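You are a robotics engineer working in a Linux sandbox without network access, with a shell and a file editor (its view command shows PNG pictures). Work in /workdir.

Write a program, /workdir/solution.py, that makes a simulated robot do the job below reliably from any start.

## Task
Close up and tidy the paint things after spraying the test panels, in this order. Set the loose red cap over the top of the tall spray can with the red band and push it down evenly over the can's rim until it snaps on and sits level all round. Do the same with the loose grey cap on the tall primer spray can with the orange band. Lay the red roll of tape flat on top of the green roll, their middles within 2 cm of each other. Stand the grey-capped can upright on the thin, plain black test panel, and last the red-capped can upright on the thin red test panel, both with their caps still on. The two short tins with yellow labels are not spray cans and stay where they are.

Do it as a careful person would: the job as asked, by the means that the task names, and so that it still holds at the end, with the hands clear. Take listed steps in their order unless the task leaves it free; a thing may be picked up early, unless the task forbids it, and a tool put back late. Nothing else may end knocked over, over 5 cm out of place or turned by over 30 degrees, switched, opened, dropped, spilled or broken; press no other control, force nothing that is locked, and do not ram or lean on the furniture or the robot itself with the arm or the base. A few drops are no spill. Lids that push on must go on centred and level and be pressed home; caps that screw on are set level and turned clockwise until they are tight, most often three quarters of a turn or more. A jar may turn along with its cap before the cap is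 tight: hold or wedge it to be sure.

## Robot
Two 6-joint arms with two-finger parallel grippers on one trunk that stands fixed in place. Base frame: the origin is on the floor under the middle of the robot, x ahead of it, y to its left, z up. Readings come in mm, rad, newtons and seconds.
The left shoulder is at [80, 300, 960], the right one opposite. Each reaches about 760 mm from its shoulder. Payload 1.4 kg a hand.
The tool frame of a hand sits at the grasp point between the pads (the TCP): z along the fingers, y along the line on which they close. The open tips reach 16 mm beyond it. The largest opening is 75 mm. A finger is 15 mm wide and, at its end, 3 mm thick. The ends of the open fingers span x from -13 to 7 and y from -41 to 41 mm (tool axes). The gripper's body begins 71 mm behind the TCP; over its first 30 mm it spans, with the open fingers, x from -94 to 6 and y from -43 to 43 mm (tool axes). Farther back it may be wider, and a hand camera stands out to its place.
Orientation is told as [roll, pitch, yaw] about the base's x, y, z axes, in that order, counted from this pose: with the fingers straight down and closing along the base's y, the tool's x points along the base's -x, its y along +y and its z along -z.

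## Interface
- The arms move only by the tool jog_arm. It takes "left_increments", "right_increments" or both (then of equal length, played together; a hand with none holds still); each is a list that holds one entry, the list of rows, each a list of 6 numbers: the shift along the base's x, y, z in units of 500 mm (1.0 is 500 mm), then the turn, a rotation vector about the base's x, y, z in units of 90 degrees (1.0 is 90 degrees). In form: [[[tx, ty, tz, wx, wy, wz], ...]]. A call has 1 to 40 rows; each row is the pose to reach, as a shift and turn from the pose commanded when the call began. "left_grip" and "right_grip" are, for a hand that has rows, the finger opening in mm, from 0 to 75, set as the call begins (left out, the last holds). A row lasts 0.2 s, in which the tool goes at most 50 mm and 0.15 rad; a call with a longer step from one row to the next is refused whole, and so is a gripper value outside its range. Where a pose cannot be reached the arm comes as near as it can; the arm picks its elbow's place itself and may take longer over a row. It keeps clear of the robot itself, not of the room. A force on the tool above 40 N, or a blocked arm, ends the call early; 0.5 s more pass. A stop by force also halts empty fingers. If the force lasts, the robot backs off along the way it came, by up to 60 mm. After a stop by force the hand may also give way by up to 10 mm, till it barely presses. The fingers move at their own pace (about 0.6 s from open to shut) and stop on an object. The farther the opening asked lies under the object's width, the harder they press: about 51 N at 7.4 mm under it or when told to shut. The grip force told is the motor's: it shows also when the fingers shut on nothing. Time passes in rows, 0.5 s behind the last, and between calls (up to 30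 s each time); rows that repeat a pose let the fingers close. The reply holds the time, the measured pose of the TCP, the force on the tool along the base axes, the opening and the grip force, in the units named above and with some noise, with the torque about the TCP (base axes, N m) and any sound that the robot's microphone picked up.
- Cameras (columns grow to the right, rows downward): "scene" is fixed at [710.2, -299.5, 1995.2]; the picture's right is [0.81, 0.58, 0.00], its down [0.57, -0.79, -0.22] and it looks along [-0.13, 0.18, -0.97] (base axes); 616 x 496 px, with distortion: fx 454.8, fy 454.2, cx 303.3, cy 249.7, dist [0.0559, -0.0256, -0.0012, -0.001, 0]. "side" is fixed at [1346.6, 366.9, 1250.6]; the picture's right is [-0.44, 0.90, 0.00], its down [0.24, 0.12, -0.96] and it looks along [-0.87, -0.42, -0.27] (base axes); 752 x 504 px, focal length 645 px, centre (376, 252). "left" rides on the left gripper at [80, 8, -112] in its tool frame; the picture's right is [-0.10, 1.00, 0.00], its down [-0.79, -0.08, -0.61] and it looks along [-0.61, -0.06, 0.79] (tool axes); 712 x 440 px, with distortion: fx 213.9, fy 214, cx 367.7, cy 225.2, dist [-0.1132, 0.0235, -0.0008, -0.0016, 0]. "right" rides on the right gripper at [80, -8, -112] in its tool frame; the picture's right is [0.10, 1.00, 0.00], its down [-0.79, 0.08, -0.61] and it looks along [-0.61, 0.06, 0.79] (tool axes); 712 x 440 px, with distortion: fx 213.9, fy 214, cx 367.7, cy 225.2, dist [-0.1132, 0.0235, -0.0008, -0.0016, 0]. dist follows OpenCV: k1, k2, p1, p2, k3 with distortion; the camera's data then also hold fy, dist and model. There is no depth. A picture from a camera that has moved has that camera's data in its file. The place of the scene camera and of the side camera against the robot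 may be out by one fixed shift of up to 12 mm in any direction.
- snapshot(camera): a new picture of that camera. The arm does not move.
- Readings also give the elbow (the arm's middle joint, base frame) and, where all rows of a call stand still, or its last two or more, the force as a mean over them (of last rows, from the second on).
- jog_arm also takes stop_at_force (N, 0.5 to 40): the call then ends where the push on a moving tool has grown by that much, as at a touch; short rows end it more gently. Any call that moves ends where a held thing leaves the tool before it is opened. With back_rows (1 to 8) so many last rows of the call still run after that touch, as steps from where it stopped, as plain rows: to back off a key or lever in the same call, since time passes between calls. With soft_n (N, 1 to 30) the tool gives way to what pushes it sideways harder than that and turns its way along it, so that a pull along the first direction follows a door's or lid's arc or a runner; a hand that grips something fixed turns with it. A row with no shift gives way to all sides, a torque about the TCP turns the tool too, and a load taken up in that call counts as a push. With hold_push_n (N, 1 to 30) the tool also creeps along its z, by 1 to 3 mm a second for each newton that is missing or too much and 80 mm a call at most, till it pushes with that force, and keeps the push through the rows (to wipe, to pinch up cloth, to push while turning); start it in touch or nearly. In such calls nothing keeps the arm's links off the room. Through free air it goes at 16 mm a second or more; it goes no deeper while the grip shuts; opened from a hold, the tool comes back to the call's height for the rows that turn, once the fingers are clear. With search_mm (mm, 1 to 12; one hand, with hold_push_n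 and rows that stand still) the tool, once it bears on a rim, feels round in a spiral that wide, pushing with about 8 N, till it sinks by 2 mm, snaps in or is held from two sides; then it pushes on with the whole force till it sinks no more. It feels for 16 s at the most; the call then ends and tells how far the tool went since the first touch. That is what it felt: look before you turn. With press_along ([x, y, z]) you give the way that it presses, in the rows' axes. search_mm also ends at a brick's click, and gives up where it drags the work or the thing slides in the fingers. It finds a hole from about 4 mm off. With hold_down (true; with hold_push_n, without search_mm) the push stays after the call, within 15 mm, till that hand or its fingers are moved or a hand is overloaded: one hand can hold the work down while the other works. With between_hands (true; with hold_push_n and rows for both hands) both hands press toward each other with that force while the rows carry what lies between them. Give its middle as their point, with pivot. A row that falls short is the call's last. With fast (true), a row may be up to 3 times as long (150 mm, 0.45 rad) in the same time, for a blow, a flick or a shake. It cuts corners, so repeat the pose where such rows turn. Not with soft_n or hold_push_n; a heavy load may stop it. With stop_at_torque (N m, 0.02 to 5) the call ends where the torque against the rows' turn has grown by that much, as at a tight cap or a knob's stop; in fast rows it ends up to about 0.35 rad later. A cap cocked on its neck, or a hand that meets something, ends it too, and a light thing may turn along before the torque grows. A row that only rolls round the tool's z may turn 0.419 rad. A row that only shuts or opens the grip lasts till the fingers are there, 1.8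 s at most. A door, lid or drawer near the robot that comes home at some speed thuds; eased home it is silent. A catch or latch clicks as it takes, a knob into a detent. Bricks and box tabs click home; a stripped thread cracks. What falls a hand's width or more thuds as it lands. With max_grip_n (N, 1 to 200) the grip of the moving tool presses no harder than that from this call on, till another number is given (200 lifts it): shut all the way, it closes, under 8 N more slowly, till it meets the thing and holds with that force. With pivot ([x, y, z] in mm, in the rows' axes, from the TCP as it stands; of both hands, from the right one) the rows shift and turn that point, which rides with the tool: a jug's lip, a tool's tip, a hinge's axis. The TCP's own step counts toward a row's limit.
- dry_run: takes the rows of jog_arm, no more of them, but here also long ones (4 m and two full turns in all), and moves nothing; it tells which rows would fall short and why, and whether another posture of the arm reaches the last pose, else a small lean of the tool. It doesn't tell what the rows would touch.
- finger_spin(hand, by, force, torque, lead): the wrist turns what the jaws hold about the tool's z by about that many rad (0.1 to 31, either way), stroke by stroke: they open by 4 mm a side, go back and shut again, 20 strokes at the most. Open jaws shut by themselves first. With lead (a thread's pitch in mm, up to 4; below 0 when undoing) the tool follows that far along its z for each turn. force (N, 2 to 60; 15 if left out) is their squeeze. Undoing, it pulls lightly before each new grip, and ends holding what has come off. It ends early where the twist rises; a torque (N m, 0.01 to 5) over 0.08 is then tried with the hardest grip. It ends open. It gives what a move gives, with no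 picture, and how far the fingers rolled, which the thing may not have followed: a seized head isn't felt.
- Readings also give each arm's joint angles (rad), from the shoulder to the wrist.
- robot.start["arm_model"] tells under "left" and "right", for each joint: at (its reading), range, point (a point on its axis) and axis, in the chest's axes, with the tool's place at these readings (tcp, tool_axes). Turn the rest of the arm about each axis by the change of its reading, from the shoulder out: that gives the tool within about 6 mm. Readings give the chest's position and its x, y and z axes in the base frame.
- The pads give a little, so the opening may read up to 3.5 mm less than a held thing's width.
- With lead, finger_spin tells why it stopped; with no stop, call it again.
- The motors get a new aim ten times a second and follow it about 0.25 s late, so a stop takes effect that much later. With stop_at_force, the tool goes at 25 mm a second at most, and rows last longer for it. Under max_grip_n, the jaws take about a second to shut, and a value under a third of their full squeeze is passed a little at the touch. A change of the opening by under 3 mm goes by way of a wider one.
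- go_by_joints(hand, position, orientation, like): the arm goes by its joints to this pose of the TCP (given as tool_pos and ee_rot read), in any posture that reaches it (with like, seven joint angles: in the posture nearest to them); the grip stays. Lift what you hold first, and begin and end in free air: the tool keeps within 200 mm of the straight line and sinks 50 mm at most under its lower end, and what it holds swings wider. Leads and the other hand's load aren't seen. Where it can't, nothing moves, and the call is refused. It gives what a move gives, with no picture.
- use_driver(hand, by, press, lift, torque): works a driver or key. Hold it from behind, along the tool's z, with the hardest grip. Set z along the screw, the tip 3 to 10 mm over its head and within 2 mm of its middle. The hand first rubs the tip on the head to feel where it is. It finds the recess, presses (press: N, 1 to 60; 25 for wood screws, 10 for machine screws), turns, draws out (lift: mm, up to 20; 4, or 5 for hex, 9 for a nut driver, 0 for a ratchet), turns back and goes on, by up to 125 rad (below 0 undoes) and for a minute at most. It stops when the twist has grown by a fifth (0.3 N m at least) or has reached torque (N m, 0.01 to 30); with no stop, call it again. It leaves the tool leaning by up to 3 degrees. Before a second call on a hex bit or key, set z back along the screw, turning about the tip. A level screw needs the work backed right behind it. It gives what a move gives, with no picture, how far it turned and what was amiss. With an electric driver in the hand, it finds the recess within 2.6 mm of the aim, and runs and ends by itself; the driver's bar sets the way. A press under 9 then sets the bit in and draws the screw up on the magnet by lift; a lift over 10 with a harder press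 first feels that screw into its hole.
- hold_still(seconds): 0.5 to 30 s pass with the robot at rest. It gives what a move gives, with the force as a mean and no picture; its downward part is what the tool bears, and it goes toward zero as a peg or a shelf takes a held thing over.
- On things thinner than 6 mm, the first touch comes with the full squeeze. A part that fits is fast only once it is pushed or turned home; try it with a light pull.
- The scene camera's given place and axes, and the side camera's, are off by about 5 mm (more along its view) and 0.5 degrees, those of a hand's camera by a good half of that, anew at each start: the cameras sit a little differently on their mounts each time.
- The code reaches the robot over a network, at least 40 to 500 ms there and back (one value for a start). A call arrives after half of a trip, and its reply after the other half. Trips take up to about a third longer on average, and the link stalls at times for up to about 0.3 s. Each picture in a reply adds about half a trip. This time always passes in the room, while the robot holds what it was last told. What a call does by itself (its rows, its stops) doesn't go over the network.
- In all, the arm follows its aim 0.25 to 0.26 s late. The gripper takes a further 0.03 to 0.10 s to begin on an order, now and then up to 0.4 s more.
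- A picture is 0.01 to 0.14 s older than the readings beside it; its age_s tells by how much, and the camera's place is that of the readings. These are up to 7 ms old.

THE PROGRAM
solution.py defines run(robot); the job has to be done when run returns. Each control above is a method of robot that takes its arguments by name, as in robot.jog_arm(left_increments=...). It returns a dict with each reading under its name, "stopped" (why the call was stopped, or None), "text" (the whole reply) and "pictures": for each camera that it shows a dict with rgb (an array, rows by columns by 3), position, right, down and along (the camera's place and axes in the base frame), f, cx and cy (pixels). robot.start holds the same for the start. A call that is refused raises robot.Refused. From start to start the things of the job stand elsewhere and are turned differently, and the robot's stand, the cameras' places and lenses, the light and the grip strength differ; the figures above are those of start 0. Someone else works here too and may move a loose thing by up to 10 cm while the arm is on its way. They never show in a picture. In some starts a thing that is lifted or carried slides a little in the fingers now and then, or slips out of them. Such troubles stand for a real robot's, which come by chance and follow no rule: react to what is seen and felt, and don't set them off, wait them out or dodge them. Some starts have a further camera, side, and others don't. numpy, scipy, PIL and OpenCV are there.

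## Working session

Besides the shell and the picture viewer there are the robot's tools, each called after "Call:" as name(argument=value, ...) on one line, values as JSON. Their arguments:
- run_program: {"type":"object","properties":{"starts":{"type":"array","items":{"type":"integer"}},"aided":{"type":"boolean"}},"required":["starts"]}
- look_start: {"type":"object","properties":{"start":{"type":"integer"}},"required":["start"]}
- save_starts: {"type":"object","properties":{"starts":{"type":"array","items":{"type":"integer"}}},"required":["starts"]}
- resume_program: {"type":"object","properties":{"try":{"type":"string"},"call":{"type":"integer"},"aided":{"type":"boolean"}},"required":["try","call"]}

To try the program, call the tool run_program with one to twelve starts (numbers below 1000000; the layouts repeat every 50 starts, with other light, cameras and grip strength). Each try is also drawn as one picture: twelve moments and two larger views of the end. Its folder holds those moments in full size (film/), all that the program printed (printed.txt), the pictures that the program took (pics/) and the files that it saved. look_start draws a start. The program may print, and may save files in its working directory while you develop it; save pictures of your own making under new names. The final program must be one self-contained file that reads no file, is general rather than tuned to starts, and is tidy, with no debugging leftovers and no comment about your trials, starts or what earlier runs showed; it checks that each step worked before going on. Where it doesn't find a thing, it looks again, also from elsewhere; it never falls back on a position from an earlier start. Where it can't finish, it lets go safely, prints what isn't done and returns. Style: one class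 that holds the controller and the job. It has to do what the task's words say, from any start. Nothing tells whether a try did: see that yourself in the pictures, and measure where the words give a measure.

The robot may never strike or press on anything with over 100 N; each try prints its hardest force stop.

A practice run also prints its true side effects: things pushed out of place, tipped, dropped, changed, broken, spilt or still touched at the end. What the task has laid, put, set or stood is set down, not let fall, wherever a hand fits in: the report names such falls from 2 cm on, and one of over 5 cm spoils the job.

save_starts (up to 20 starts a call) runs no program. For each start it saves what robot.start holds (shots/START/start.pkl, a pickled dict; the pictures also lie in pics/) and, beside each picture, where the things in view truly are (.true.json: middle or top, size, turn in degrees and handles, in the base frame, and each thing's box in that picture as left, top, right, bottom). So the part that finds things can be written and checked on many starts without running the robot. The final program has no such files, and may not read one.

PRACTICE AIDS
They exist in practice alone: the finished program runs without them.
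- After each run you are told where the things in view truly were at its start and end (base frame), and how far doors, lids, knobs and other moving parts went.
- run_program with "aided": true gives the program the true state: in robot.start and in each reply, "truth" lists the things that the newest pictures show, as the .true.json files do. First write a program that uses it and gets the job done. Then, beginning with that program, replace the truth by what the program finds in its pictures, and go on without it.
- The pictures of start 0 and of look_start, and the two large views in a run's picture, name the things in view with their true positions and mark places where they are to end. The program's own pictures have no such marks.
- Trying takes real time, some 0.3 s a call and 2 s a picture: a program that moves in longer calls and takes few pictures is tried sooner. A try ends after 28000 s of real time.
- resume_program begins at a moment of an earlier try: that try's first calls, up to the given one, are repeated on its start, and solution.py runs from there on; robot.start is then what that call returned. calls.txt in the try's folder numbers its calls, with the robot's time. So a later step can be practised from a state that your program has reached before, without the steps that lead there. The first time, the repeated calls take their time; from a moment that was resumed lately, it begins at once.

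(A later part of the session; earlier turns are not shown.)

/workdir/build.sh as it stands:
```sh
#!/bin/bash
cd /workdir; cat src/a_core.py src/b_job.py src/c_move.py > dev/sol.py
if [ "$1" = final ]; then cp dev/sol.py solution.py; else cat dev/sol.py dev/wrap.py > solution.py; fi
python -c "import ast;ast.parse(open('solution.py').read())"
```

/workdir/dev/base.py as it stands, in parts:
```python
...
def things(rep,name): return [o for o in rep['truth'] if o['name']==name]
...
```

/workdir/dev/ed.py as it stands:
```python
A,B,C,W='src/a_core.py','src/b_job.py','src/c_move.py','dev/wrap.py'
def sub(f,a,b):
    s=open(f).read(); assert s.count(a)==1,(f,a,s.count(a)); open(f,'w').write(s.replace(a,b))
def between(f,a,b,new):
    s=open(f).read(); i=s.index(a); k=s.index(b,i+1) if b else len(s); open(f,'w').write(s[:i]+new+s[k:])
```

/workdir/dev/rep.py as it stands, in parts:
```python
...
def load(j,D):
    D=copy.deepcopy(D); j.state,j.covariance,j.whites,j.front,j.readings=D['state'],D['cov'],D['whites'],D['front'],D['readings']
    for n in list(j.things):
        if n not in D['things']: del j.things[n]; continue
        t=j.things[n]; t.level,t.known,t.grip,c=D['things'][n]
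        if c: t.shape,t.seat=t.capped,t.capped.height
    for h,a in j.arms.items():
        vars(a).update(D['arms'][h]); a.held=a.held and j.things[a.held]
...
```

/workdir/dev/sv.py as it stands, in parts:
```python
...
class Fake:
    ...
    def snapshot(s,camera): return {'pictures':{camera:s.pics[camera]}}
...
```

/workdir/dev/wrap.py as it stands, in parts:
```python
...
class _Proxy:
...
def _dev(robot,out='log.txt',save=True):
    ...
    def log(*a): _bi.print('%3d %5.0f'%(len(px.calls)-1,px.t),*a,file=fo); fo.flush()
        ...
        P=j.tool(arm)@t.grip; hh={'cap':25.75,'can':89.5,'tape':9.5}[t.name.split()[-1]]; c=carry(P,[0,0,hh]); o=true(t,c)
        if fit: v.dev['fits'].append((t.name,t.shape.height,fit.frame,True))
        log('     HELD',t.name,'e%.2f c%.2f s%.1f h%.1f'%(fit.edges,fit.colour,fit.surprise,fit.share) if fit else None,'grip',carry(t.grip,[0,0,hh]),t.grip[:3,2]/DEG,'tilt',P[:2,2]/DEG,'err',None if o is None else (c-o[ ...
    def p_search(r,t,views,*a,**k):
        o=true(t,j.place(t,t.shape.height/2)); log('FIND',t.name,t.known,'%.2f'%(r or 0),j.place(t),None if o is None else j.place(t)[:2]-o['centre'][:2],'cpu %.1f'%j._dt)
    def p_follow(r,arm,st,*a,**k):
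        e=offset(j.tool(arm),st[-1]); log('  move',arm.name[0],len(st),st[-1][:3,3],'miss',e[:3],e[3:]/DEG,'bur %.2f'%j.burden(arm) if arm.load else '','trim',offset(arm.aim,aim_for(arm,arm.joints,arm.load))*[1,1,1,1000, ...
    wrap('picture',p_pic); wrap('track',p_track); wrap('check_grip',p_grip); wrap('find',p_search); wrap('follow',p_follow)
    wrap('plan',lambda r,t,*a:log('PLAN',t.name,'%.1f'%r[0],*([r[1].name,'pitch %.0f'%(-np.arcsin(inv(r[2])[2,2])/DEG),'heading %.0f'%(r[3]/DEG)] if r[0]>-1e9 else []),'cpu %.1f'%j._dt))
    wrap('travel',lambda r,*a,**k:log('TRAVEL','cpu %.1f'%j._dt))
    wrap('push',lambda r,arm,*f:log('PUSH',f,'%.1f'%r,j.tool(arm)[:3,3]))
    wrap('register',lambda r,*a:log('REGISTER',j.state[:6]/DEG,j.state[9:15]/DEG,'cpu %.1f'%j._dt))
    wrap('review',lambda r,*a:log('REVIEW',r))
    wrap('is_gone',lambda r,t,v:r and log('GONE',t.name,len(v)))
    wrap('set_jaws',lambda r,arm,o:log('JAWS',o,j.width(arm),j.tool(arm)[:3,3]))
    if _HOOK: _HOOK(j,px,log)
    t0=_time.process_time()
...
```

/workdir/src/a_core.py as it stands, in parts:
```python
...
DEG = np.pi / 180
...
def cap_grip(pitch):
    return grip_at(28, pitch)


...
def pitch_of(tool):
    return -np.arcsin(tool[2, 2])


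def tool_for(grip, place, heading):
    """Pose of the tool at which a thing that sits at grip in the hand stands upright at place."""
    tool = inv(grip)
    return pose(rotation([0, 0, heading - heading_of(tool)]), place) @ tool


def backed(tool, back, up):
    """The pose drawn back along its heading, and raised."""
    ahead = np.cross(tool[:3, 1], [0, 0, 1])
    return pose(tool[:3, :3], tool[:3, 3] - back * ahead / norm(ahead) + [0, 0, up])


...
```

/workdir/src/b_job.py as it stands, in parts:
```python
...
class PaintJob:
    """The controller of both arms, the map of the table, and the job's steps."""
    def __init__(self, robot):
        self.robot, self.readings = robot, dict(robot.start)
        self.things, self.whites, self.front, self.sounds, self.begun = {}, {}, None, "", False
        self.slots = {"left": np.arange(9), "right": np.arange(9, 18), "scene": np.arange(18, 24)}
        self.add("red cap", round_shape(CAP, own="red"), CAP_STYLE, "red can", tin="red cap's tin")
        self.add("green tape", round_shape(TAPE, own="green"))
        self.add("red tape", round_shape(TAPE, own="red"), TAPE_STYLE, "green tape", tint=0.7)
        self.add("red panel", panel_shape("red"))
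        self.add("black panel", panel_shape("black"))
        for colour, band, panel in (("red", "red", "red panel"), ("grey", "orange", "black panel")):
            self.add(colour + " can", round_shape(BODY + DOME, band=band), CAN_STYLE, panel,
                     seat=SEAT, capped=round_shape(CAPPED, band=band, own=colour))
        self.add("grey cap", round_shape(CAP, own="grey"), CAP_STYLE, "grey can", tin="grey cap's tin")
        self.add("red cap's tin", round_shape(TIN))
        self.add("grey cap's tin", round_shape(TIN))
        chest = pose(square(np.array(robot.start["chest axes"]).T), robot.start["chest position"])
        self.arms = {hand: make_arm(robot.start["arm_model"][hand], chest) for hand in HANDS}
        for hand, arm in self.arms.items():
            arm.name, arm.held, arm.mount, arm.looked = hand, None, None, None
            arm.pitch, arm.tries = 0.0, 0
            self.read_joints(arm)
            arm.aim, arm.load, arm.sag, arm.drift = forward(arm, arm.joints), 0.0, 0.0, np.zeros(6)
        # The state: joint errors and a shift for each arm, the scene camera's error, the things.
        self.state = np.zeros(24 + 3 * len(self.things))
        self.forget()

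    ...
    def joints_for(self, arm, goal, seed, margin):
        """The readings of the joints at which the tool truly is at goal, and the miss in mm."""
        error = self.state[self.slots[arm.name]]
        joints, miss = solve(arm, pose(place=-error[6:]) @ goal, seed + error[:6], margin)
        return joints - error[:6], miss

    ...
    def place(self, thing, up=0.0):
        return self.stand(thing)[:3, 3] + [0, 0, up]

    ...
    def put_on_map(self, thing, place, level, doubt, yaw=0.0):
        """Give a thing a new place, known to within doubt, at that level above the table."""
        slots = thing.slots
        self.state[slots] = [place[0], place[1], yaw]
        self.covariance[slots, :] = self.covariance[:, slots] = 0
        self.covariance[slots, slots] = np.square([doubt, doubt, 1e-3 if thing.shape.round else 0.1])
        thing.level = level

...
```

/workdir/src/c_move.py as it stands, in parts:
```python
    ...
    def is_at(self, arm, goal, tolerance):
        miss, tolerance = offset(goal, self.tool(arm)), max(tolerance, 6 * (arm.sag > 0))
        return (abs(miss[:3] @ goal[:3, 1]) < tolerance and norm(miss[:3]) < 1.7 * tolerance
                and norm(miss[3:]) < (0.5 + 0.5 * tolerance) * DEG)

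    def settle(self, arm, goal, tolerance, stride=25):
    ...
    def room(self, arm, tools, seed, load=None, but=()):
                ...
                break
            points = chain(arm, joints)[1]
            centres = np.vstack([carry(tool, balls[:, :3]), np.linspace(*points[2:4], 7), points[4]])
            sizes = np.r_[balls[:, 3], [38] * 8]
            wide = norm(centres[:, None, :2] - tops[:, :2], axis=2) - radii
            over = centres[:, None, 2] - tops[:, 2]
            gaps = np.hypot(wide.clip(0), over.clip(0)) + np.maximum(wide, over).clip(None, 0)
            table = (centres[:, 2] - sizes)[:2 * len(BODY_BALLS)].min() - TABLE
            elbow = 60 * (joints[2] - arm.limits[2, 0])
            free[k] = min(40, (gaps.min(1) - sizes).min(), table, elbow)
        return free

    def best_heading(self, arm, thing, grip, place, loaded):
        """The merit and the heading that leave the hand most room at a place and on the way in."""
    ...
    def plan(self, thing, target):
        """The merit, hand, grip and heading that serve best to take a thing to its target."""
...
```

```bash
cd /workdir && dev/lg.sh runs/039_start129 17 50 2>/dev/null | grep -E "move|PIC|HELD|red can" | cut -c1-200; cat dev/lg.sh; python - <<'EOF'
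import pickle,numpy as np
calls,fr=pickle.load(open('runs/039_start129/log.pkl','rb'))
for i in range(16,52):
    n,k,r=calls[i]
    if 'left_joint angles' in r: print(i,n,'%.1f'%r['t'],r['left_joint angles'],r['left_tool_pos'],r['left_wrist_force'])
    else: print(i,n,r.get('t'),[ (p.get('age_s'),np.round(p['position'],1)) for p in r['pictures'].values()])
EOF
```

```text
#!/bin/bash
# lg.sh rundir from to [pattern]
awk -v a=$2 -v b=$3 '$1>=a && $1<=b' runs/$1/log.txt | grep -E "${4:-move|PIC|SAY|TEXT|PUSH|JAWS|PLAN|TRAVEL|FIND|GONE|REVIEW|HELD}" | sed 's/ trim.*//; s/ dq.*//; s/  */ /g' | cut -c1-200
16 jog_arm 65.8 [0.258, 0.59, 0.0, 1.672, -0.531, 1.595, 0.003] [664.2, 144.0, 987.0] [-0.2, 0.4, -2.7]
17 snapshot None [(0.027, array([546.4, 179.8, 925.6]))]
18 jog_arm 72.8 [0.496, 0.646, 0.0, 1.15, -0.103, 1.583, -0.002] [645.4, -13.8, 1102.0] [-7.7, 4.7, -2.9]
19 snapshot None [(0.024, array([ 349.3,  173.5, 2005.1]))]
20 snapshot None [(0.022, array([ 543.6,   48.4, 1035.9]))]
21 jog_arm 78.6 [0.494, 1.004, 0.0, 0.499, 0.269, 1.593, 0.007] [686.2, -33.9, 1087.1] [-13.1, 7.9, -5.6]
22 snapshot None [(0.031, array([ 577.8,   29.8, 1029.5]))]
23 jog_arm 81.4 [0.492, 1.037, 0.0, 0.37, 0.291, 1.587, 0.01] [688.5, -34.5, 1119.2] [0.9, -0.6, 1.2]
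24 jog_arm 82.7 [0.494, 1.005, 0.0, 0.478, 0.267, 1.588, 0.012] [686.2, -34.7, 1096.8] [-2.4, 2.4, -2.0]
25 jog_arm 84.0 [0.494, 0.983, 0.0, 0.45, 0.255, 1.588, 0.012] [684.1, -32.9, 1128.1] [-9.8, 5.8, -2.2]
26 jog_arm 85.4 [0.492, 1.037, 0.0, 0.464, 0.286, 1.587, 0.01] [688.9, -35.4, 1075.7] [-0.2, 0.1, 0.0]
27 snapshot None [(0.047, array([ 580. ,   28.9, 1021.2]))]
28 jog_arm 91.0 [0.492, 1.019, 0.0, 0.447, 0.258, 1.588, 0.01] [689.5, -34.3, 1102.8] [-3.1, 1.3, -2.7]
29 jog_arm 92.3 [0.49, 1.025, 0.0, 0.461, 0.271, 1.585, 0.016] [689.7, -34.0, 1090.0] [9.1, -5.7, 3.0]
30 snapshot None [(0.032, array([ 582.2,   28.8, 1030.5]))]
31 jog_arm 95.2 [0.485, 0.967, 0.0, 0.684, 0.098, 1.576, 0.012] [692.5, -33.7, 1064.4] [15.5, -8.6, 3.0]
32 jog_arm 96.4 [0.487, 0.958, 0.0, 0.695, 0.105, 1.581, 0.014] [690.8, -32.6, 1063.8] [7.8, -5.5, 1.8]
33 jog_arm 97.7 [0.487, 0.953, 0.0, 0.679, 0.094, 1.581, 0.009] [691.5, -33.5, 1076.7] [-4.5, 1.7, -3.1]
34 jog_arm 99.0 [0.489, 0.953, 0.0, 0.705, 0.105, 1.587, 0.014] [689.5, -32.2, 1061.5] [10.9, -5.2, 3.6]
35 snapshot None [(0.022, array([ 581.7,   30.6, 1003.4]))]
36 jog_arm 101.4 [0.49, 0.948, 0.0, 0.686, 0.122, 1.578, 0.007] [687.1, -34.1, 1071.2] [-8.2, 4.5, -4.1]
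37 jog_arm 102.8 [0.487, 0.948, 0.0, 0.716, 0.11, 1.578, 0.009] [688.5, -31.8, 1059.3] [-11.9, 5.4, -3.8]
38 jog_arm 104.2 [0.49, 0.942, 0.0, 0.672, 0.127, 1.573, 0.009] [686.5, -34.6, 1079.4] [-5.2, 2.7, -2.2]
39 jog_arm 105.7 [0.487, 0.949, 0.0, 0.73, 0.103, 1.576, 0.012] [688.0, -32.1, 1053.4] [-12.7, 7.1, -4.3]
40 snapshot None [(0.024, array([ 579.5,   31.3, 1000.1]))]
41 jog_arm 108.4 [0.492, 0.944, 0.0, 0.693, 0.131, 1.578, 0.01] [685.8, -33.9, 1068.3] [-15.2, 8.4, -4.3]
42 jog_arm 109.6 [0.487, 0.946, 0.0, 0.696, 0.129, 1.573, 0.009] [687.0, -31.7, 1065.8] [-14.0, 5.8, -4.2]
43 jog_arm 110.9 [0.49, 0.949, 0.0, 0.691, 0.129, 1.574, 0.007] [686.5, -34.5, 1066.2] [-4.2, 2.2, -1.5]
44 jog_arm 112.2 [0.49, 0.951, 0.0, 0.702, 0.129, 1.583, 0.007] [686.8, -32.9, 1059.4] [1.2, 0.9, -0.1]
45 snapshot None [(0.018, array([ 578.9,   31.5, 1004.3]))]
46 jog_arm 114.5 [0.49, 0.948, 0.0, 0.686, 0.134, 1.578, 0.007] [686.1, -33.9, 1068.5] [-2.3, 1.8, -2.6]
47 jog_arm 115.9 [0.49, 0.949, 0.0, 0.7, 0.119, 1.574, 0.009] [687.3, -34.1, 1063.9] [5.0, -3.5, 1.6]
48 snapshot None [(0.033, array([ 579.9,   30.5, 1007. ]))]
49 jog_arm 119.3 [0.49, 0.929, 0.0, 0.817, 0.016, 1.571, 0.009] [686.9, -35.2, 1046.1] [12.2, -6.3, 3.6]
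50 jog_arm 120.8 [0.492, 0.93, 0.0, 0.812, 0.028, 1.573, 0.009] [686.0, -35.3, 1043.7] [2.5, -1.8, 2.9]
51 jog_arm 126.3 [0.49, 0.929, 0.0, 0.817, 0.023, 1.573, 0.007] [686.4, -34.6, 1044.2] [5.6, -3.6, 2.5]
```

```bash
cd /workdir && awk '$1>=17 && $1<=50' runs/039_start129/log.txt | grep -E "move|PIC l|red can" | sed 's/  */ /g' | cut -c1-190
```

```text
 17 66 PIC left tool [674. 151.6 975.7] pitch 11.7 dq [-0.7 -0.2 -0.1 2.8 -0.4 -0.1] w 64.2
 17 66 red can l ok e0.58 c0.96 s0.6 h1.0 err [4.8 4. ] 
 18 73 move l 2 [ 658.7 -4.7 1080.9] miss [-0.9 0.3 7.7] [-0.4 -0.9 -0.3] trim [ 1.5 -0.8 -0.1 2. -0.5 2.3]
 20 73 PIC left tool [ 659.1 -4.5 1088.9] pitch 9.6 dq [-0.9 -0. -0.1 2.8 -0.5 -0. ] w 63.8
 20 73 red can l ok e0.58 c0.96 s0.9 h0.4 err [4.3 4.6] 
 21 79 move l 1 [ 698.9 -25.1 1076.5] miss [ 0.5 0.4 -3.2] [0.3 0.2 0.3] trim [ 0. -1. 2.8 -3.3 -3.5 -3.1]
 22 79 PIC left tool [ 699.2 -24.2 1071.9] pitch 14.3 dq [-0.8 0.2 0.1 2.3 -0.5 -0.5] w 63.8
 22 79 red can l ok e0.59 c0.96 s3.4 h0.4 err [4.8 4.3] 
 23 81 move l 1 [ 699.3 -25.7 1076.4] miss [ 2.3 -0.8 12.1] [-0.7 -1.4 -0.1] trim [-1.4 -0.9 -8. 7.7 16.5 -0.3]
 24 83 move l 1 [ 699.3 -25.7 1076.4] miss [ -1.1 -0.5 -10. ] [ 0.6 1.2 -0. ] trim [-0.8 -0.2 2.1 -2.5 -5. -0.2]
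 25 84 move l 1 [ 699.3 -25.7 1076.4] miss [-1.8 0.5 21. ] [-1.1 -2. 0. ] trim [ 2.2 -1.4 -19.1 16.8 29.2 -0.4]
 26 85 move l 1 [ 699.3 -25.7 1076.4] miss [ 0.7 -0.7 -30.8] [ 1.7 3.2 -0. ] trim [ 0.6 -0.2 12.1 -13.1 -26.3 0.1]
 27 85 PIC left tool [ 700. -25.8 1045.5] pitch 17.4 dq [-0.7 1. 0.3 3.5 -0.5 -0.6] w 63.8
 27 85 red can l -- e0.28 c0.04 s1.1 h0.4 err [5.4 3.6] 
 27 85 red can l ok e0.61 c0.96 s1.5 h0.4 err [3.3 3.5] 
 27 85 red can l ok e0.61 c0.96 s1.7 h0.4 err [4.6 3.7] 
 27 85 red can l ok e0.61 c0.96 s1.2 h0.4 err [4.6 3.4] 
 27 85 red can l ok e0.61 c0.96 s1.3 h0.4 err [4.5 3.7] 
 27 85 red can l ok e0.60 c0.96 s1.8 h0.4 err [4.6 3.7] 
 27 85 red can l ok e0.61 c0.96 s1.7 h0.4 err [4.6 3.7] 
 28 91 move l 1 [ 697.7 -25.1 1076.4] miss [-0.1 -1. 9.8] [-0.4 -1.2 0.1] trim [ 1. 0.1 2.4 -5.6 -6. -0. ]
 29 92 move l 1 [ 697.7 -25.1 1076.4] miss [-0.2 -0.5 -3. ] [0.2 0.4 0.2] trim [ 1.2 0.6 5.4 -8.4 -13.2 -3.3]
 30 92 PIC left tool [ 697.6 -25.2 1072.2] pitch 13.0 dq [-0.9 0.7 0.5 1.1 -0.5 -0.9] w 63.8
 30 92 red can l ok e0.60 c0.96 s0.8 h0.4 err [4.8 4.3] 
 31 95 move l 1 [ 698.1 -25.1 1050.5] miss [ 1.7 -0.6 -3. ] [-0.1 0. -0.2] trim [ -0.7 0.9 9.5 -8.3 -16.7 1.2]
 32 96 move l 1 [ 698.1 -25.1 1050.5] miss [-0.1 0.5 -3.5] [0.2 0.5 0.1] trim [ -0.7 0.4 13.1 -11.7 -24.7 0. ]
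 33 98 move l 1 [ 698.1 -25.1 1050.5] miss [ 1. -0.5 9.3] [-0.4 -1.2 -0.1] trim [-1.3 0.8 3.7 -4.5 -4.6 1.9]
 34 99 move l 1 [ 698.1 -25.1 1050.5] miss [-1.5 1. -5.8] [0.4 0.8 0.2] trim [ 0. -0.2 9.6 -11.6 -18.7 -2.2]
 35 99 PIC left tool [ 696.8 -23.8 1044. ] pitch 13.6 dq [-0.9 0.7 0.5 1.2 -0.5 -0.8] w 63.8
 35 99 red can l ok e0.68 c0.96 s2.0 h0.4 err [2.3 3.9] 
 36 101 move l 1 [ 696.5 -24.4 1050.3] miss [-0.1 -1. 5.6] [-0.1 -0.6 -0.1] trim [ 0.1 0.5 4.6 -9.1 -10.1 1.3]
 37 103 move l 1 [ 696.5 -24.4 1050.3] miss [ 1.1 1.4 -6.3] [0.2 0.4 0.3] trim [ -1.1 -0.9 11. -13.1 -16.7 -3. ]
 38 104 move l 1 [ 696.5 -24.4 1050.3] miss [-0.5 -1.6 13.7] [-0.6 -1.1 -0.3] trim [-0.2 0.5 -2.8 -2.6 3. 1.3]
 39 106 move l 1 [ 696.5 -24.4 1050.3] miss [ 0.5 1.2 -12.2] [0.3 0.9 0. ] trim [ -0.7 -0.7 9.4 -8.1 -12.9 0.7]
 40 106 PIC left tool [ 696.6 -23.8 1040.6] pitch 14.1 dq [-0.9 0.7 -0. 1.6 -0.1 -0.7] w 63.8
 40 106 red can l ok e0.68 c0.96 s1.3 h0.3 err [2.4 4.7] 
 41 108 move l 1 [ 696.2 -24.2 1050.2] miss [-0.9 -0.9 3.4] [-0.2 -0.2 0.1] trim [ 0.6 0.7 3.5 -3.2 -6.3 -0.3]
 42 110 move l 1 [ 696.2 -24.2 1050.2] miss [0.2 1.3 0.9] [-0.1 0. -0.1] trim [ 0.4 -0.7 2.6 -1.5 -6.6 0.8]
 43 111 move l 1 [ 696.2 -24.2 1050.2] miss [-0.2 -1.5 1.3] [-0.1 -0.3 -0.3] trim [ 0.6 0.8 1.4 -0.6 -2.1 5.1]
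 44 112 move l 1 [ 696.2 -24.2 1050.2] miss [-0.1 0.2 -5.5] [0.4 0.4 0.3] trim [ 0.6 0.6 6.9 -7.6 -9.4 -0.4]
 45 112 PIC left tool [ 696.5 -23.6 1045.1] pitch 14.3 dq [-0.8 0.6 -0.2 1.8 -0. -0.6] w 63.8
 45 112 red can l ok e0.65 c0.96 s1.1 h0.4 err [2.3 4.1] 
 46 114 move l 1 [ 696.3 -24.7 1050.3] miss [-0.2 -0.1 3.3] [ 0. -0.1 0.1] trim [ 0.6 0.2 3.3 -7.3 -7.8 -1.2]
 47 116 move l 1 [ 696.3 -24.7 1050.3] miss [ 1. -0.3 -1.3] [-0.1 -0.1 -0.1] trim [-0.3 0.5 4.6 -5.2 -6.1 -0.2]
 48 116 PIC left tool [ 697. -24.6 1049. ] pitch 13.7 dq [-0.9 0.6 -0.2 1.9 0. -0.6] w 63.8
 48 116 red can l ok e0.64 c0.96 s0.8 h0.4 err [2.3 4.3] 
 49 119 move l 1 [ 696.4 -24.6 1028.3] miss [ 0.6 -1.2 2.4] [-0.2 -0.3 -0.2] trim [-0.7 1.4 2.1 -1.7 -1.9 3.6]
```

```bash
cd /workdir && cat > solution.py <<'EOF'
import numpy as np
def run(robot):
    def z(r): return r['left_tool_pos'][2]
    def move(dz,n,dwell=0):
        s=np.arange(1,n+1)/n; s=s*s*(3-2*s); s=list(s)+[1]*dwell
        r0=robot.hold_still(seconds=2); r=robot.jog_arm(left_increments=[[[0,0,dz*k/500,0,0,0] for k in s]])
        out=[(r['t']-r0['t'],z(r)-z(r0))]
        for _ in range(5):
            r=robot.hold_still(seconds=0.5); out.append((r['t']-r0['t'],z(r)-z(r0)))
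        print(dz,n,dwell,'q3 %.2f'%r['left_joint angles'][3],' '.join('%.1f:%.1f'%o for o in out))
    robot.jog_arm(left_increments=[[[0,0,0,0,0,0]]])
    for n,d in ((3,0),(5,0),(6,0),(8,0),(10,0),(3,3),(6,2)):
        for dz in (-15,15,-5,5): move(dz,n,d)
EOF
```

```text
(no output)
```

Call:
resume_program(try="runs/039_start129", call=21)

```text
start 129: the program ran to its end; ended at 370 s after 197 calls; force stops 0; side effects: spray paint/cap is still touched; picture: runs/040_start129/film.png
truly, at the start (base frame, mm): spray can middle [693.0, -29.0, 939.0], turned 47.0 degrees; spray can middle [718.0, -167.0, 939.0], turned -4.0 degrees; insulating tape middle [582.0, -520.0, 859.0], turned -21.0 degrees; insulating tape middle [519.0, -292.0, 859.0], turned -162.0 degrees; paint test panel middle [680.0, -381.0, 852.0], turned -65.0 degrees; paint test panel middle [660.0, 400.0, 852.0], turned 90.0 degrees; small wax polish tin middle [670.0, -270.0, 886.0], turned -90.0 degrees; lid middle [670.0, -270.0, 948.0], turned -90.0 degrees; small wax polish tin middle [670.0, 150.0, 886.0], turned -90.0 degrees; lid middle [670.0, 150.0, 948.0], turned -90.0 degrees; calibration tile middle [770.0, 340.0, 854.0], turned -88.0 degrees; read button middle [785.0, 442.0, 919.0], slid to -0.0 (shut 0.0, open 3.0); gloss meter middle [785.0, 470.0, 883.0], turned -90.0 degrees
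truly, at the end (base frame, mm): spray can middle [693.0, -29.0, 939.0], turned 47.0 degrees; spray can middle [718.0, -167.0, 939.0], turned -4.0 degrees; insulating tape middle [582.0, -520.0, 859.0], turned -21.0 degrees; insulating tape middle [519.0, -292.0, 859.0], turned -162.0 degrees; paint test panel middle [680.0, -381.0, 852.0], turned -65.0 degrees; paint test panel middle [660.0, 400.0, 852.0], turned 90.0 degrees; lid middle [691.0, -29.0, 1056.0], turned -106.0 degrees; small wax polish tin middle [670.0, 150.0, 886.0], turned -90.0 degrees; lid middle [670.0, -270.0, 948.0], turned -90.0 degrees; small wax polish tin middle [670.0, -270.0, 886.0], turned -90.0 degrees; rotary polisher middle [879.0, -389.0, 1076.0], turned -121.0 degrees; yellow backing plate middle [876.0, -396.0, 985.0], turned to 0.0 degrees (shut 0.0, open 360.0); battery pack middle [874.0, -395.0, 1172.0], turned -121.0 degrees; orange polishing pad middle [876.0, -396.0, 969.0], turned -90.0 degrees; calibration tile middle [770.0, 340.0, 854.0], turned -88.0 degrees
truly, parts that move: read button slides from 0 (shut) to 3 (open) mm: -0 at the start, -0 to -0 on the way, -0 at the end; clear button slides from 0 (shut) to 3 (open) mm: -0 at the start, -0 to -0 on the way, -0 at the end; emergency stop slides from 0 (shut) to 6 (open) mm: 0 at the start, 0 to 0 on the way, 0 at the end; yellow backing plate turns from 0 (shut) to 360 (open) degrees: 0 at the start, 0 to 0 on the way, 0 at the end
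-15 3 0 q3 0.62 1.3:-28.1 2.4:-33.1 3.6:-33.1 4.7:-33.1 5.9:-33.1 7.1:-33.1
15 3 0 q3 0.48 1.3:37.5 2.4:37.0 3.7:37.1 4.9:37.1 6.0:37.2 7.1:37.2
-5 3 0 q3 0.53 1.3:-28.2 2.5:-28.4 3.6:-28.3 4.8:-28.2 5.9:-28.2 7.0:-28.1
5 3 0 q3 0.50 1.2:20.9 2.4:21.0 3.5:21.1 4.8:21.2 5.9:21.2 7.1:21.3
-15 5 0 q3 0.62 1.7:-26.0 2.8:-28.0 4.0:-27.9 5.1:-27.9 6.2:-27.9 7.4:-27.9
15 5 0 q3 0.48 1.7:27.2 2.8:31.3 4.0:31.3 5.1:31.2 6.3:31.2 7.4:31.2
-5 5 0 q3 0.55 1.6:-27.2 2.8:-25.1 4.0:-25.1 5.1:-25.1 6.2:-25.0 7.4:-25.0
5 5 0 q3 0.49 1.6:29.3 2.8:29.3 3.9:29.3 5.1:29.2 6.2:29.2 7.4:29.2
-15 6 0 q3 0.62 1.9:-35.4 3.1:-35.2 4.2:-35.1 5.4:-35.0 6.5:-34.9 7.6:-34.9
15 6 0 q3 0.48 1.8:31.8 3.0:32.9 4.1:32.9 5.3:32.9 6.4:33.0 7.6:33.0
-5 6 0 q3 0.54 1.8:-24.7 3.0:-25.9 4.1:-25.8 5.3:-25.8 6.4:-25.8 7.6:-25.8
5 6 0 q3 0.49 1.9:25.9 3.1:26.1 4.3:26.1 5.4:26.1 6.5:26.2 7.7:26.2
-15 8 0 q3 0.62 2.2:-36.9 3.4:-36.9 4.6:-36.9 5.7:-36.8 6.9:-36.8 8.0:-36.7
15 8 0 q3 0.49 2.2:35.6 3.4:35.8 4.6:35.8 5.7:35.8 6.9:35.9 8.1:35.9
-5 8 0 q3 0.53 2.3:-25.2 3.4:-25.2 4.6:-25.2 5.7:-25.2 6.9:-25.1 8.0:-25.1
5 8 0 q3 0.49 2.4:24.0 3.5:23.6 4.7:23.6 5.8:23.6 7.0:23.6 8.1:23.6
-15 10 0 q3 0.63 2.6:-34.0 3.8:-34.0 4.9:-34.0 6.1:-34.0 7.2:-33.9 8.4:-33.9
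15 10 0 q3 0.48 2.7:34.8 3.8:35.7 5.0:35.7 6.2:35.8 7.3:35.8 8.5:35.8
-5 10 0 q3 0.53 2.7:-26.8 3.8:-26.8 5.0:-26.8 6.4:-26.7 7.5:-26.7 8.6:-26.6
5 10 0 q3 0.48 2.7:26.2 3.8:26.7 4.9:26.7 6.1:26.9 7.2:26.9 8.3:26.9
-15 3 3 q3 0.62 1.8:-35.0 3.0:-35.0 4.1:-35.1 5.2:-35.1 6.4:-35.1 7.6:-35.1
15 3 3 q3 0.50 1.9:29.7 3.0:29.8 4.2:29.9 5.3:30.1 6.5:30.2 7.6:30.6
-5 3 3 q3 0.54 1.8:-25.9 3.0:-25.9 4.1:-25.9 5.3:-25.9 6.4:-25.9 7.5:-25.8
5 3 3 q3 0.49 1.9:27.7 3.0:27.7 4.1:27.7 5.3:27.8 6.4:27.8 7.6:27.8
-15 6 2 q3 0.62 2.2:-36.8 3.3:-36.7 4.5:-36.6 5.7:-36.5 6.8:-36.4 8.0:-36.3
15 6 2 q3 0.48 2.3:36.1 3.4:36.2 4.6:36.2 5.7:36.3 6.9:36.3 8.0:36.4
-5 6 2 q3 0.52 2.3:-28.5 3.4:-28.4 4.6:-28.4 5.8:-28.3 6.9:-28.2 8.1:-28.1
5 6 2 q3 0.49 2.3:23.9 3.4:24.0 4.6:24.0 5.7:24.1 6.9:24.1 8.0:24.2
```

```bash
cd /workdir && cat > solution.py <<'EOF'
import numpy as np
def run(robot):
    h=np.array([np.cos(-0.49),np.sin(-0.49),0]); cmd=np.zeros(2)
    def look():
        s=robot.snapshot(camera='left'); c=[o for o in s['truth'] if o['name']=='lid']
        o=max(c,key=lambda o:o['centre'][2]); p=s['pictures']['left']
        return np.array(o['centre']),o['tilt']
    def move(dr,dz,n=4):
        s=np.arange(1,n+1)/n; s=s*s*(3-2*s); cmd[:]+=dr,dz
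        r=robot.jog_arm(left_increments=[[[*((h*dr+[0,0,dz])*k/500),0,0,0] for k in s]])
        c,t=look(); r2=robot.hold_still(seconds=1); c2,t2=look()
        p=np.array(r['left_tool_pos']); p2=np.array(r2['left_tool_pos'])
        print('step %3d %3d cmd %4d %4d | read r %.1f z %.1f (later %.1f) pitch %.1f | true r %.0f z %.0f (later %.0f) tilt %s %s | off %.0f %.0f |'%(dr,dz,*cmd,p2@h,p[2],p2[2],r2['left_ee_rot'][1]*57.3,c2@h,c[2],c2[2],t,t2,c[2]-p[2],c2[2]-p2[2]),np.array(r2['left_joint angles'])[[1,3,4]])
    move(0,0,1)
    for st in ((0,5),(0,-5),(0,-5),(0,-5),(0,5),(0,5),(0,2),(0,-2),(-5,0),(-5,0),(5,0),(5,0),(-40,0),(40,0),(-20,0),(0,5),(0,-5),(0,-5),(0,5),(-30,0),(0,5),(0,-5),(0,-5),(0,5)):
        move(*st,n=10 if abs(st[0])>20 else 4)
EOF
```

```text
(no output)
```

Call:
resume_program(try="runs/039_start129", call=21, aided=true)

```text
start 129: the program ran to its end; ended at 171 s after 100 calls; force stops 0; side effects: spray paint/cap is still touched; picture: runs/041_start129/film.png
truly, at the start (base frame, mm): spray can middle [693.0, -29.0, 939.0], turned 47.0 degrees; spray can middle [718.0, -167.0, 939.0], turned -4.0 degrees; insulating tape middle [582.0, -520.0, 859.0], turned -21.0 degrees; insulating tape middle [519.0, -292.0, 859.0], turned -162.0 degrees; paint test panel middle [680.0, -381.0, 852.0], turned -65.0 degrees; paint test panel middle [660.0, 400.0, 852.0], turned 90.0 degrees; small wax polish tin middle [670.0, -270.0, 886.0], turned -90.0 degrees; lid middle [670.0, -270.0, 948.0], turned -90.0 degrees; small wax polish tin middle [670.0, 150.0, 886.0], turned -90.0 degrees; lid middle [670.0, 150.0, 948.0], turned -90.0 degrees; calibration tile middle [770.0, 340.0, 854.0], turned -88.0 degrees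; read button middle [785.0, 442.0, 919.0], slid to -0.0 (shut 0.0, open 3.0); gloss meter middle [785.0, 470.0, 883.0], turned -90.0 degrees
truly, at the end (base frame, mm): spray can middle [681.0, -22.0, 943.0], turned 47.0 degrees; spray can middle [718.0, -167.0, 939.0], turned -4.0 degrees; insulating tape middle [582.0, -520.0, 859.0], turned -21.0 degrees; insulating tape middle [519.0, -292.0, 859.0], turned -162.0 degrees; paint test panel middle [680.0, -381.0, 852.0], turned -65.0 degrees; paint test panel middle [660.0, 400.0, 852.0], turned 90.0 degrees; lid middle [652.0, -8.0, 1054.0], turned -105.0 degrees; small wax polish tin middle [670.0, 150.0, 886.0], turned -90.0 degrees; lid middle [670.0, -270.0, 948.0], turned -90.0 degrees; small wax polish tin middle [670.0, -270.0, 886.0], turned -90.0 degrees; calibration tile middle [770.0, 340.0, 854.0], turned -88.0 degrees; rotary polisher middle [879.0, -389.0, 1076.0], turned -121.0 degrees
truly, parts that move: read button slides from 0 (shut) to 3 (open) mm: -0 at the start, -0 to -0 on the way, -0 at the end; yellow backing plate turns from 0 (shut) to 360 (open) degrees: 0 at the start, 0 to 0 on the way, 0 at the end
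tep  -5   0 cmd   -5    0 | read r 619.2 z 1073.8 (later 1073.5) pitch -76.9 | true r 622 z 1051 (later 1051) tilt 3 3 | off -23 -22 | [0.981 0.574 0.244]
step  -5   0 cmd  -10    0 | read r 613.5 z 1071.2 (later 1071.7) pitch -76.6 | true r 617 z 1049 (later 1050) tilt 3 3 | off -22 -22 | [0.929 0.674 0.201]
step   5   0 cmd   -5    0 | read r 616.5 z 1093.4 (later 1092.4) pitch -79.0 | true r 620 z 1071 (later 1071) tilt 0 0 | off -22 -21 | [0.946 0.597 0.22 ]
step   5   0 cmd    0    0 | read r 621.3 z 1087.8 (later 1090.8) pitch -78.8 | true r 623 z 1068 (later 1069) tilt 1 1 | off -20 -22 | [1.002 0.494 0.271]
step -40   0 cmd  -40    0 | read r 585.2 z 1076.8 (later 1076.7) pitch -77.4 | true r 589 z 1055 (later 1055) tilt 2 2 | off -22 -22 | [0.733 1.012 0.044]
step  40   0 cmd    0    0 | read r 621.3 z 1082.3 (later 1090.6) pitch -78.9 | true r 623 z 1059 (later 1068) tilt 2 0 | off -23 -23 | [0.998 0.501 0.265]
step -20   0 cmd  -20    0 | read r 604.0 z 1085.0 (later 1082.5) pitch -77.9 | true r 608 z 1076 (later 1061) tilt 0 2 | off -9 -22 | [0.846 0.801 0.134]
step   0   5 cmd  -20    5 | read r 603.0 z 1083.3 (later 1083.6) pitch -77.8 | true r 607 z 1062 (later 1062) tilt 2 2 | off -21 -22 | [0.843 0.801 0.141]
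step   0  -5 cmd  -20    0 | read r 603.4 z 1075.8 (later 1075.7) pitch -77.1 | true r 607 z 1054 (later 1054) tilt 2 2 | off -22 -22 | [0.846 0.817 0.133]
step   0  -5 cmd  -20   -5 | read r 603.7 z 1069.6 (later 1070.0) pitch -77.0 | true r 607 z 1048 (later 1048) tilt 2 2 | off -22 -22 | [0.843 0.845 0.11 ]
step   0   5 cmd  -20    0 | read r 603.8 z 1075.5 (later 1075.8) pitch -77.6 | true r 607 z 1054 (later 1054) tilt 2 2 | off -22 -22 | [0.841 0.834 0.113]
step -30   0 cmd  -50    0 | read r 575.6 z 1075.6 (later 1075.6) pitch -77.4 | true r 579 z 1054 (later 1054) tilt 2 2 | off -22 -22 | [0.684 1.103 0.003]
step   0   5 cmd  -50    5 | read r 575.0 z 1075.9 (later 1076.3) pitch -77.4 | true r 579 z 1055 (later 1055) tilt 2 2 | off -21 -21 | [0.682 1.101 0.007]
step   0  -5 cmd  -50    0 | read r 575.5 z 1076.1 (later 1076.2) pitch -77.6 | true r 579 z 1055 (later 1055) tilt 2 2 | off -21 -21 | [0.682 1.105 0.   ]
step   0  -5 cmd  -50   -5 | read r 575.0 z 1074.6 (later 1074.5) pitch -78.0 | true r 579 z 1054 (later 1053) tilt 1 1 | off -21 -22 | [ 0.675  1.129 -0.024]
step   0   5 cmd  -50    0 | read r 574.4 z 1074.7 (later 1075.0) pitch -77.8 | true r 579 z 1054 (later 1054) tilt 2 2 | off -21 -21 | [ 0.674  1.126 -0.016]
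```

```bash
cd /workdir; cat runs/041_start129/printed.txt | head -12; ./build.sh; git status 2>/dev/null | head -2; grep -n "def follow" -A14 src/c_move.py | head -20
```

```text
step   0   0 cmd    0    0 | read r 620.8 z 1088.8 (later 1089.0) pitch -78.6 | true r 623 z 1067 (later 1067) tilt 1 1 | off -22 -22 | [0.998 0.503 0.269]
step   0   5 cmd    0    5 | read r 621.3 z 1097.0 (later 1096.7) pitch -79.0 | true r 619 z 1073 (later 1073) tilt 0 0 | off -24 -24 | [1.031 0.412 0.319]
step   0  -5 cmd    0    0 | read r 624.4 z 1069.4 (later 1069.2) pitch -76.4 | true r 623 z 1045 (later 1045) tilt 3 3 | off -24 -24 | [1.052 0.445 0.309]
step   0  -5 cmd    0   -5 | read r 624.1 z 1069.8 (later 1067.4) pitch -76.8 | true r 625 z 1044 (later 1044) tilt 3 3 | off -26 -23 | [1.025 0.511 0.265]
step   0  -5 cmd    0  -10 | read r 623.6 z 1060.6 (later 1060.7) pitch -76.6 | true r 626 z 1038 (later 1038) tilt 3 3 | off -23 -23 | [1.005 0.574 0.225]
step   0   5 cmd    0   -5 | read r 622.8 z 1074.5 (later 1074.7) pitch -77.9 | true r 625 z 1052 (later 1052) tilt 2 2 | off -22 -23 | [0.997 0.557 0.23 ]
step   0   5 cmd    0    0 | read r 621.3 z 1090.4 (later 1090.9) pitch -78.9 | true r 623 z 1068 (later 1068) tilt 1 1 | off -22 -23 | [0.998 0.501 0.265]
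step   0   2 cmd    0    2 | read r 620.6 z 1093.8 (later 1093.8) pitch -79.0 | true r 622 z 1071 (later 1072) tilt 0 0 | off -23 -22 | [1.002 0.485 0.276]
step   0  -2 cmd    0    0 | read r 621.7 z 1092.7 (later 1092.6) pitch -79.0 | true r 623 z 1070 (later 1070) tilt 0 0 | off -23 -23 | [1.011 0.473 0.279]
step  -5   0 cmd   -5    0 | read r 619.2 z 1073.8 (later 1073.5) pitch -76.9 | true r 622 z 1051 (later 1051) tilt 3 3 | off -23 -22 | [0.981 0.574 0.244]
step  -5   0 cmd  -10    0 | read r 613.5 z 1071.2 (later 1071.7) pitch -76.6 | true r 617 z 1049 (later 1050) tilt 3 3 | off -22 -22 | [0.929 0.674 0.201]
step   5   0 cmd   -5    0 | read r 616.5 z 1093.4 (later 1092.4) pitch -79.0 | true r 620 z 1071 (later 1071) tilt 0 0 | off -22 -21 | [0.946 0.597 0.22 ]
29:    def follow(self, arm, stations, stride=35):
30-        """Move the tool along straight lines, allowing for the joints' friction and the load."""
31-        joints, aims = arm.joints, []
32-        trim = offset(arm.aim, aim_for(arm, joints, arm.load))
33-        trim /= max(1, norm(trim[:3]) / 35, norm(trim[3:]) / 0.06)
34-        arm.load = arm.held.style.weight if arm.held else 0.0
35-        for goal in in_steps([self.tool(arm), *stations], stride):
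36-            step = self.joints_for(arm, goal, joints, 0.03)[0] - joints
37-            arm.drift, count = (arm.drift + step / 0.002).clip(-1, 1), 1 + int(abs(step).max() / 0.07)
38-            for _ in range(count):
39-                joints = joints + step / count
40-                aims.append(shifted(aim_for(arm, joints, arm.load + 1.15 * arm.sag), trim))
41-        try:
42-            self.play(arm, aims)
43-        except Stop as stop:
```

```bash
cd /workdir && PYTHONPATH=dev python - <<'EOF'
from ed import *
sub(C,'''max(tolerance, 6 * (arm.sag > 0))
''','''max(tolerance, 6 * (arm.sag > 0))
        if arm.held:  # height matters less then, and a stretched arm cannot hold it closely
            miss[2] *= min(1, tolerance / 4)
''')
EOF
./build.sh; cat > dev/pl.py <<'EOF'
import sys; sys.path.insert(0,'dev')
from sv import *
for d in sys.argv[1:]:
    fk=Fake(d); j=PaintJob(fk); j.front=450
    for t in j.things.values():
        o=fk.T[t.name.replace(" cap's","")]; j.put_on_map(t,o['centre'],72.0 if t.tin else 0.0,1); t.known=True
    for n in('red cap','grey cap'):
        t=j.things[n]; b=j.things[t.goal]; tg=j.place(b,b.seat); m,arm,g,h=j.plan(t,tg); out=[]
        for p in (25,20,15,11,7,3):
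            gr=cap_grip(p*DEG); th,hd=j.best_heading(arm,t,gr,tg,True); he,_=j.best_heading(arm,t,gr,j.place(t),False)
            q=j.joints_for(arm,backed(tool_for(gr,tg,hd),0,22),arm.zero,0.03)[0][2]
            out.append('%d: %.0f/%.0f q%.2f'%(p,he,th,q))
        print(d[5:],n,'pitch %.0f'%(pitch_of(inv(g))/DEG),' | '.join(out))
EOF
OMP_NUM_THREADS=1 python dev/pl.py runs/039_start129 runs/039_start100 runs/039_start101 runs/039_start104 runs/035_start5[0-9] runs/036_start7*
```

```text
039_start129 red cap pitch 11 25: 25/-105 q0.37 | 20: 25/-230 q0.37 | 15: 25/-164 q0.55 | 11: 25/16 q0.77 | 7: 16/25 q0.91 | 3: 7/25 q1.02
039_start129 grey cap pitch 20 25: 25/-109 q0.63 | 20: 25/24 q0.90 | 15: 20/25 q1.08 | 11: 20/25 q1.19 | 7: 11/25 q1.28 | 3: 2/25 q1.36
039_start100 red cap pitch 11 25: 25/-254 q0.37 | 20: 25/-95 q0.58 | 15: 25/22 q0.86 | 11: 25/25 q1.00 | 7: 16/25 q1.10 | 3: 7/25 q1.19
039_start100 grey cap pitch 25 25: 25/25 q1.27 | 20: 25/25 q1.41 | 15: 22/25 q1.53 | 11: 20/25 q1.61 | 7: 13/25 q1.68 | 3: 4/25 q1.75
039_start101 red cap pitch 25 25: 25/25 q1.12 | 20: 25/25 q1.28 | 15: 25/25 q1.41 | 11: 25/25 q1.50 | 7: 16/25 q1.57 | 3: 7/25 q1.64
039_start101 grey cap pitch 25 25: 25/25 q1.64 | 20: 25/25 q1.75 | 15: 25/25 q1.85 | 11: 23/25 q1.93 | 7: 16/25 q1.99 | 3: 7/25 q2.05
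039_start104 red cap pitch 25 25: 25/25 q1.68 | 20: 25/25 q1.79 | 15: 25/25 q1.89 | 11: 25/25 q1.96 | 7: 16/25 q2.03 | 3: 7/25 q2.09
039_start104 grey cap pitch 25 25: 25/25 q1.21 | 20: 25/25 q1.35 | 15: 25/25 q1.48 | 11: 23/25 q1.56 | 7: 16/25 q1.63 | 3: 7/25 q1.70
035_start50 red cap pitch 11 25: 25/-254 q0.37 | 20: 25/-77 q0.59 | 15: 25/22 q0.86 | 11: 25/25 q1.00 | 7: 16/25 q1.11 | 3: 7/25 q1.19
035_start50 grey cap pitch 25 25: 25/25 q1.27 | 20: 25/25 q1.41 | 15: 22/25 q1.53 | 11: 20/25 q1.61 | 7: 13/25 q1.68 | 3: 4/25 q1.75
035_start51 red cap pitch 25 25: 25/25 q1.13 | 20: 25/25 q1.28 | 15: 25/25 q1.41 | 11: 25/25 q1.50 | 7: 16/25 q1.57 | 3: 7/25 q1.64
035_start51 grey cap pitch 25 25: 25/25 q1.64 | 20: 25/25 q1.75 | 15: 25/25 q1.86 | 11: 23/25 q1.93 | 7: 16/25 q2.00 | 3: 7/25 q2.05
035_start52 red cap pitch 25 25: 25/25 q1.39 | 20: 25/25 q1.52 | 15: 25/25 q1.63 | 11: 25/25 q1.71 | 7: 16/25 q1.78 | 3: 7/25 q1.84
035_start52 grey cap pitch 25 25: 25/25 q1.22 | 20: 25/25 q1.37 | 15: 23/25 q1.49 | 11: 23/25 q1.58 | 7: 14/25 q1.65 | 3: 6/25 q1.71
035_start54 red cap pitch 25 25: 25/25 q1.67 | 20: 25/25 q1.79 | 15: 25/25 q1.89 | 11: 25/25 q1.96 | 7: 16/25 q2.03 | 3: 7/25 q2.09
035_start54 grey cap pitch 25 25: 25/25 q1.21 | 20: 25/25 q1.35 | 15: 25/25 q1.48 | 11: 23/25 q1.56 | 7: 16/25 q1.63 | 3: 7/25 q1.70
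035_start55 red cap pitch 25 25: 25/25 q1.08 | 20: 25/25 q1.25 | 15: 25/25 q1.38 | 11: 25/25 q1.47 | 7: 16/25 q1.54 | 3: 7/25 q1.61
035_start55 grey cap pitch 25 25: 25/25 q1.28 | 20: 25/25 q1.42 | 15: 23/25 q1.54 | 11: 23/25 q1.62 | 7: 14/25 q1.69 | 3: 6/25 q1.75
035_start56 red cap pitch 25 25: 25/25 q1.75 | 20: 25/25 q1.86 | 15: 25/25 q1.96 | 11: 25/25 q2.03 | 7: 16/25 q2.10 | 3: 7/25 q2.16
035_start56 grey cap pitch 25 25: 25/25 q1.41 | 20: 25/25 q1.54 | 15: 25/25 q1.65 | 11: 25/25 q1.73 | 7: 16/25 q1.80 | 3: 7/25 q1.86
035_start58 red cap pitch 25 25: 25/25 q1.72 | 20: 25/25 q1.83 | 15: 25/25 q1.93 | 11: 25/25 q2.00 | 7: 16/25 q2.07 | 3: 7/25 q2.13
035_start58 grey cap pitch 25 25: 25/25 q1.66 | 20: 25/25 q1.77 | 15: 23/25 q1.87 | 11: 21/25 q1.95 | 7: 14/25 q2.01 | 3: 6/25 q2.07
035_start59 red cap pitch 25 25: 25/25 q1.71 | 20: 25/25 q1.82 | 15: 25/25 q1.93 | 11: 25/25 q2.00 | 7: 16/25 q2.06 | 3: 7/25 q2.12
035_start59 grey cap pitch 25 25: 25/25 q1.49 | 20: 25/25 q1.61 | 15: 20/25 q1.72 | 11: 18/25 q1.79 | 7: 9/25 q1.86 | 3: 1/25 q1.92
036_start70 red cap pitch 25 25: 25/25 q1.00 | 20: 25/25 q1.18 | 15: 25/25 q1.32 | 11: 25/25 q1.41 | 7: 16/25 q1.49 | 3: 7/25 q1.55
036_start70 grey cap pitch 25 25: 22/25 q1.68 | 20: 22/25 q1.79 | 15: 23/25 q1.90 | 11: 23/25 q1.97 | 7: 16/25 q2.03 | 3: 7/25 q2.09
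036_start71 red cap pitch 25 25: 19/25 q1.63 | 20: 19/25 q1.75 | 15: 19/25 q1.85 | 11: 20/25 q1.93 | 7: 13/25 q1.99 | 3: 6/25 q2.05
036_start71 grey cap pitch 25 25: 25/25 q1.20 | 20: 25/25 q1.35 | 15: 23/25 q1.47 | 11: 21/25 q1.55 | 7: 13/25 q1.63 | 3: 6/25 q1.69
036_start74 red cap pitch 25 25: 19/25 q1.28 | 20: 19/25 q1.42 | 15: 19/25 q1.54 | 11: 18/25 q1.62 | 7: 13/25 q1.69 | 3: 7/25 q1.75
036_start74 grey cap pitch 25 25: 25/25 q1.45 | 20: 25/25 q1.57 | 15: 19/25 q1.68 | 11: 18/25 q1.76 | 7: 9/25 q1.83 | 3: 1/25 q1.89
036_start75 red cap pitch 25 25: 25/25 q1.48 | 20: 25/25 q1.60 | 15: 25/25 q1.71 | 11: 25/25 q1.79 | 7: 16/25 q1.85 | 3: 7/25 q1.91
036_start75 grey cap pitch 25 25: 25/25 q1.51 | 20: 25/25 q1.63 | 15: 23/25 q1.74 | 11: 21/25 q1.81 | 7: 14/25 q1.88 | 3: 6/25 q1.94
036_start76 red cap pitch 25 25: 19/25 q1.66 | 20: 18/25 q1.78 | 15: 18/25 q1.88 | 11: 17/25 q1.95 | 7: 16/25 q2.02 | 3: 7/25 q2.08
036_start76 grey cap pitch 25 25: 25/25 q1.53 | 20: 25/25 q1.65 | 15: 20/25 q1.75 | 11: 19/25 q1.83 | 7: 11/25 q1.90 | 3: 2/25 q1.96
036_start77 red cap pitch 25 25: 17/25 q1.20 | 20: 17/25 q1.35 | 15: 17/25 q1.47 | 11: 17/25 q1.56 | 7: 14/25 q1.63 | 3: 7/25 q1.69
036_start77 grey cap pitch 20 25: 25/18 q0.83 | 20: 25/25 q1.04 | 15: 25/25 q1.20 | 11: 25/25 q1.30 | 7: 16/25 q1.38 | 3: 7/25 q1.45
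```

```bash
cd /workdir && sed -i 's/elbow = 60 \* (joints/elbow = 50 * (joints/' src/c_move.py && ./build.sh && grep -h "Setback" runs/0*/printed.txt | sed 's/^[0-9]* //; s/stopped in row [0-9]*/stopped/' | cut -c1-90 | sort | uniq -c | sort -rn | head -30; grep -l "slipped out" runs/0*/printed.txt; grep "slipped out" runs/0*/printed.txt; ls -d runs/0* | wc -l
```

```text
     26 Setback: the green tape cannot be found.
     23 Setback: the right arm stopped (right hand): the arm was blocked; the commanded pose is no
     21 Setback: the left arm has no free way.
     20 Setback: the right hand cannot be lined up.
     13 Setback: the red cap has not snapped on.
     10 Setback: the grey can has slid down in the fingers.
      9 Setback: there is no room or reach to move the grey can.
      7 Setback: the red can has slid down in the fingers.
      7 Setback: the left hand cannot be lined up.
      7 Setback: the grey cap has not snapped on.
      7 Setback: something on the table has been moved.
      6 Setback: the right arm was stopped: stopped (right hand): the arm was blocked; the command
      5 Setback: the red tape is not seen where it was.
      3 Setback: the red tape is not where it was.
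      3 Setback: the left arm stopped (left hand): the force on the tool passed its limit at 40 N 
      2 Setback: the right arm has no free way.
      2 Setback: the red tape has slipped out of the fingers.
      2 Setback: the red can is not seen where it was.
      2 Setback: the left arm stopped (left hand): the arm was blocked; the commanded pose is now 
      1 Setback: the right arm stopped (right hand): the force on the tool passed its limit at 40 
      1 Setback: the red can has slipped out of the fingers.
      1 Setback: the left arm was stopped: stopped (left hand): the arm was blocked (hand on somet
      1 Setback: the grey cap is not where it was.
      1 Setback: the grey can is not where it was.
runs/015_start3/printed.txt
runs/035_start50/printed.txt
runs/036_start81/printed.txt
runs/015_start3/printed.txt:868 Setback: the red can has slipped out of the fingers.
runs/035_start50/printed.txt:207 Setback: the red tape has slipped out of the fingers.
runs/036_start81/printed.txt:199 Setback: the red tape has slipped out of the fingers.
161
```

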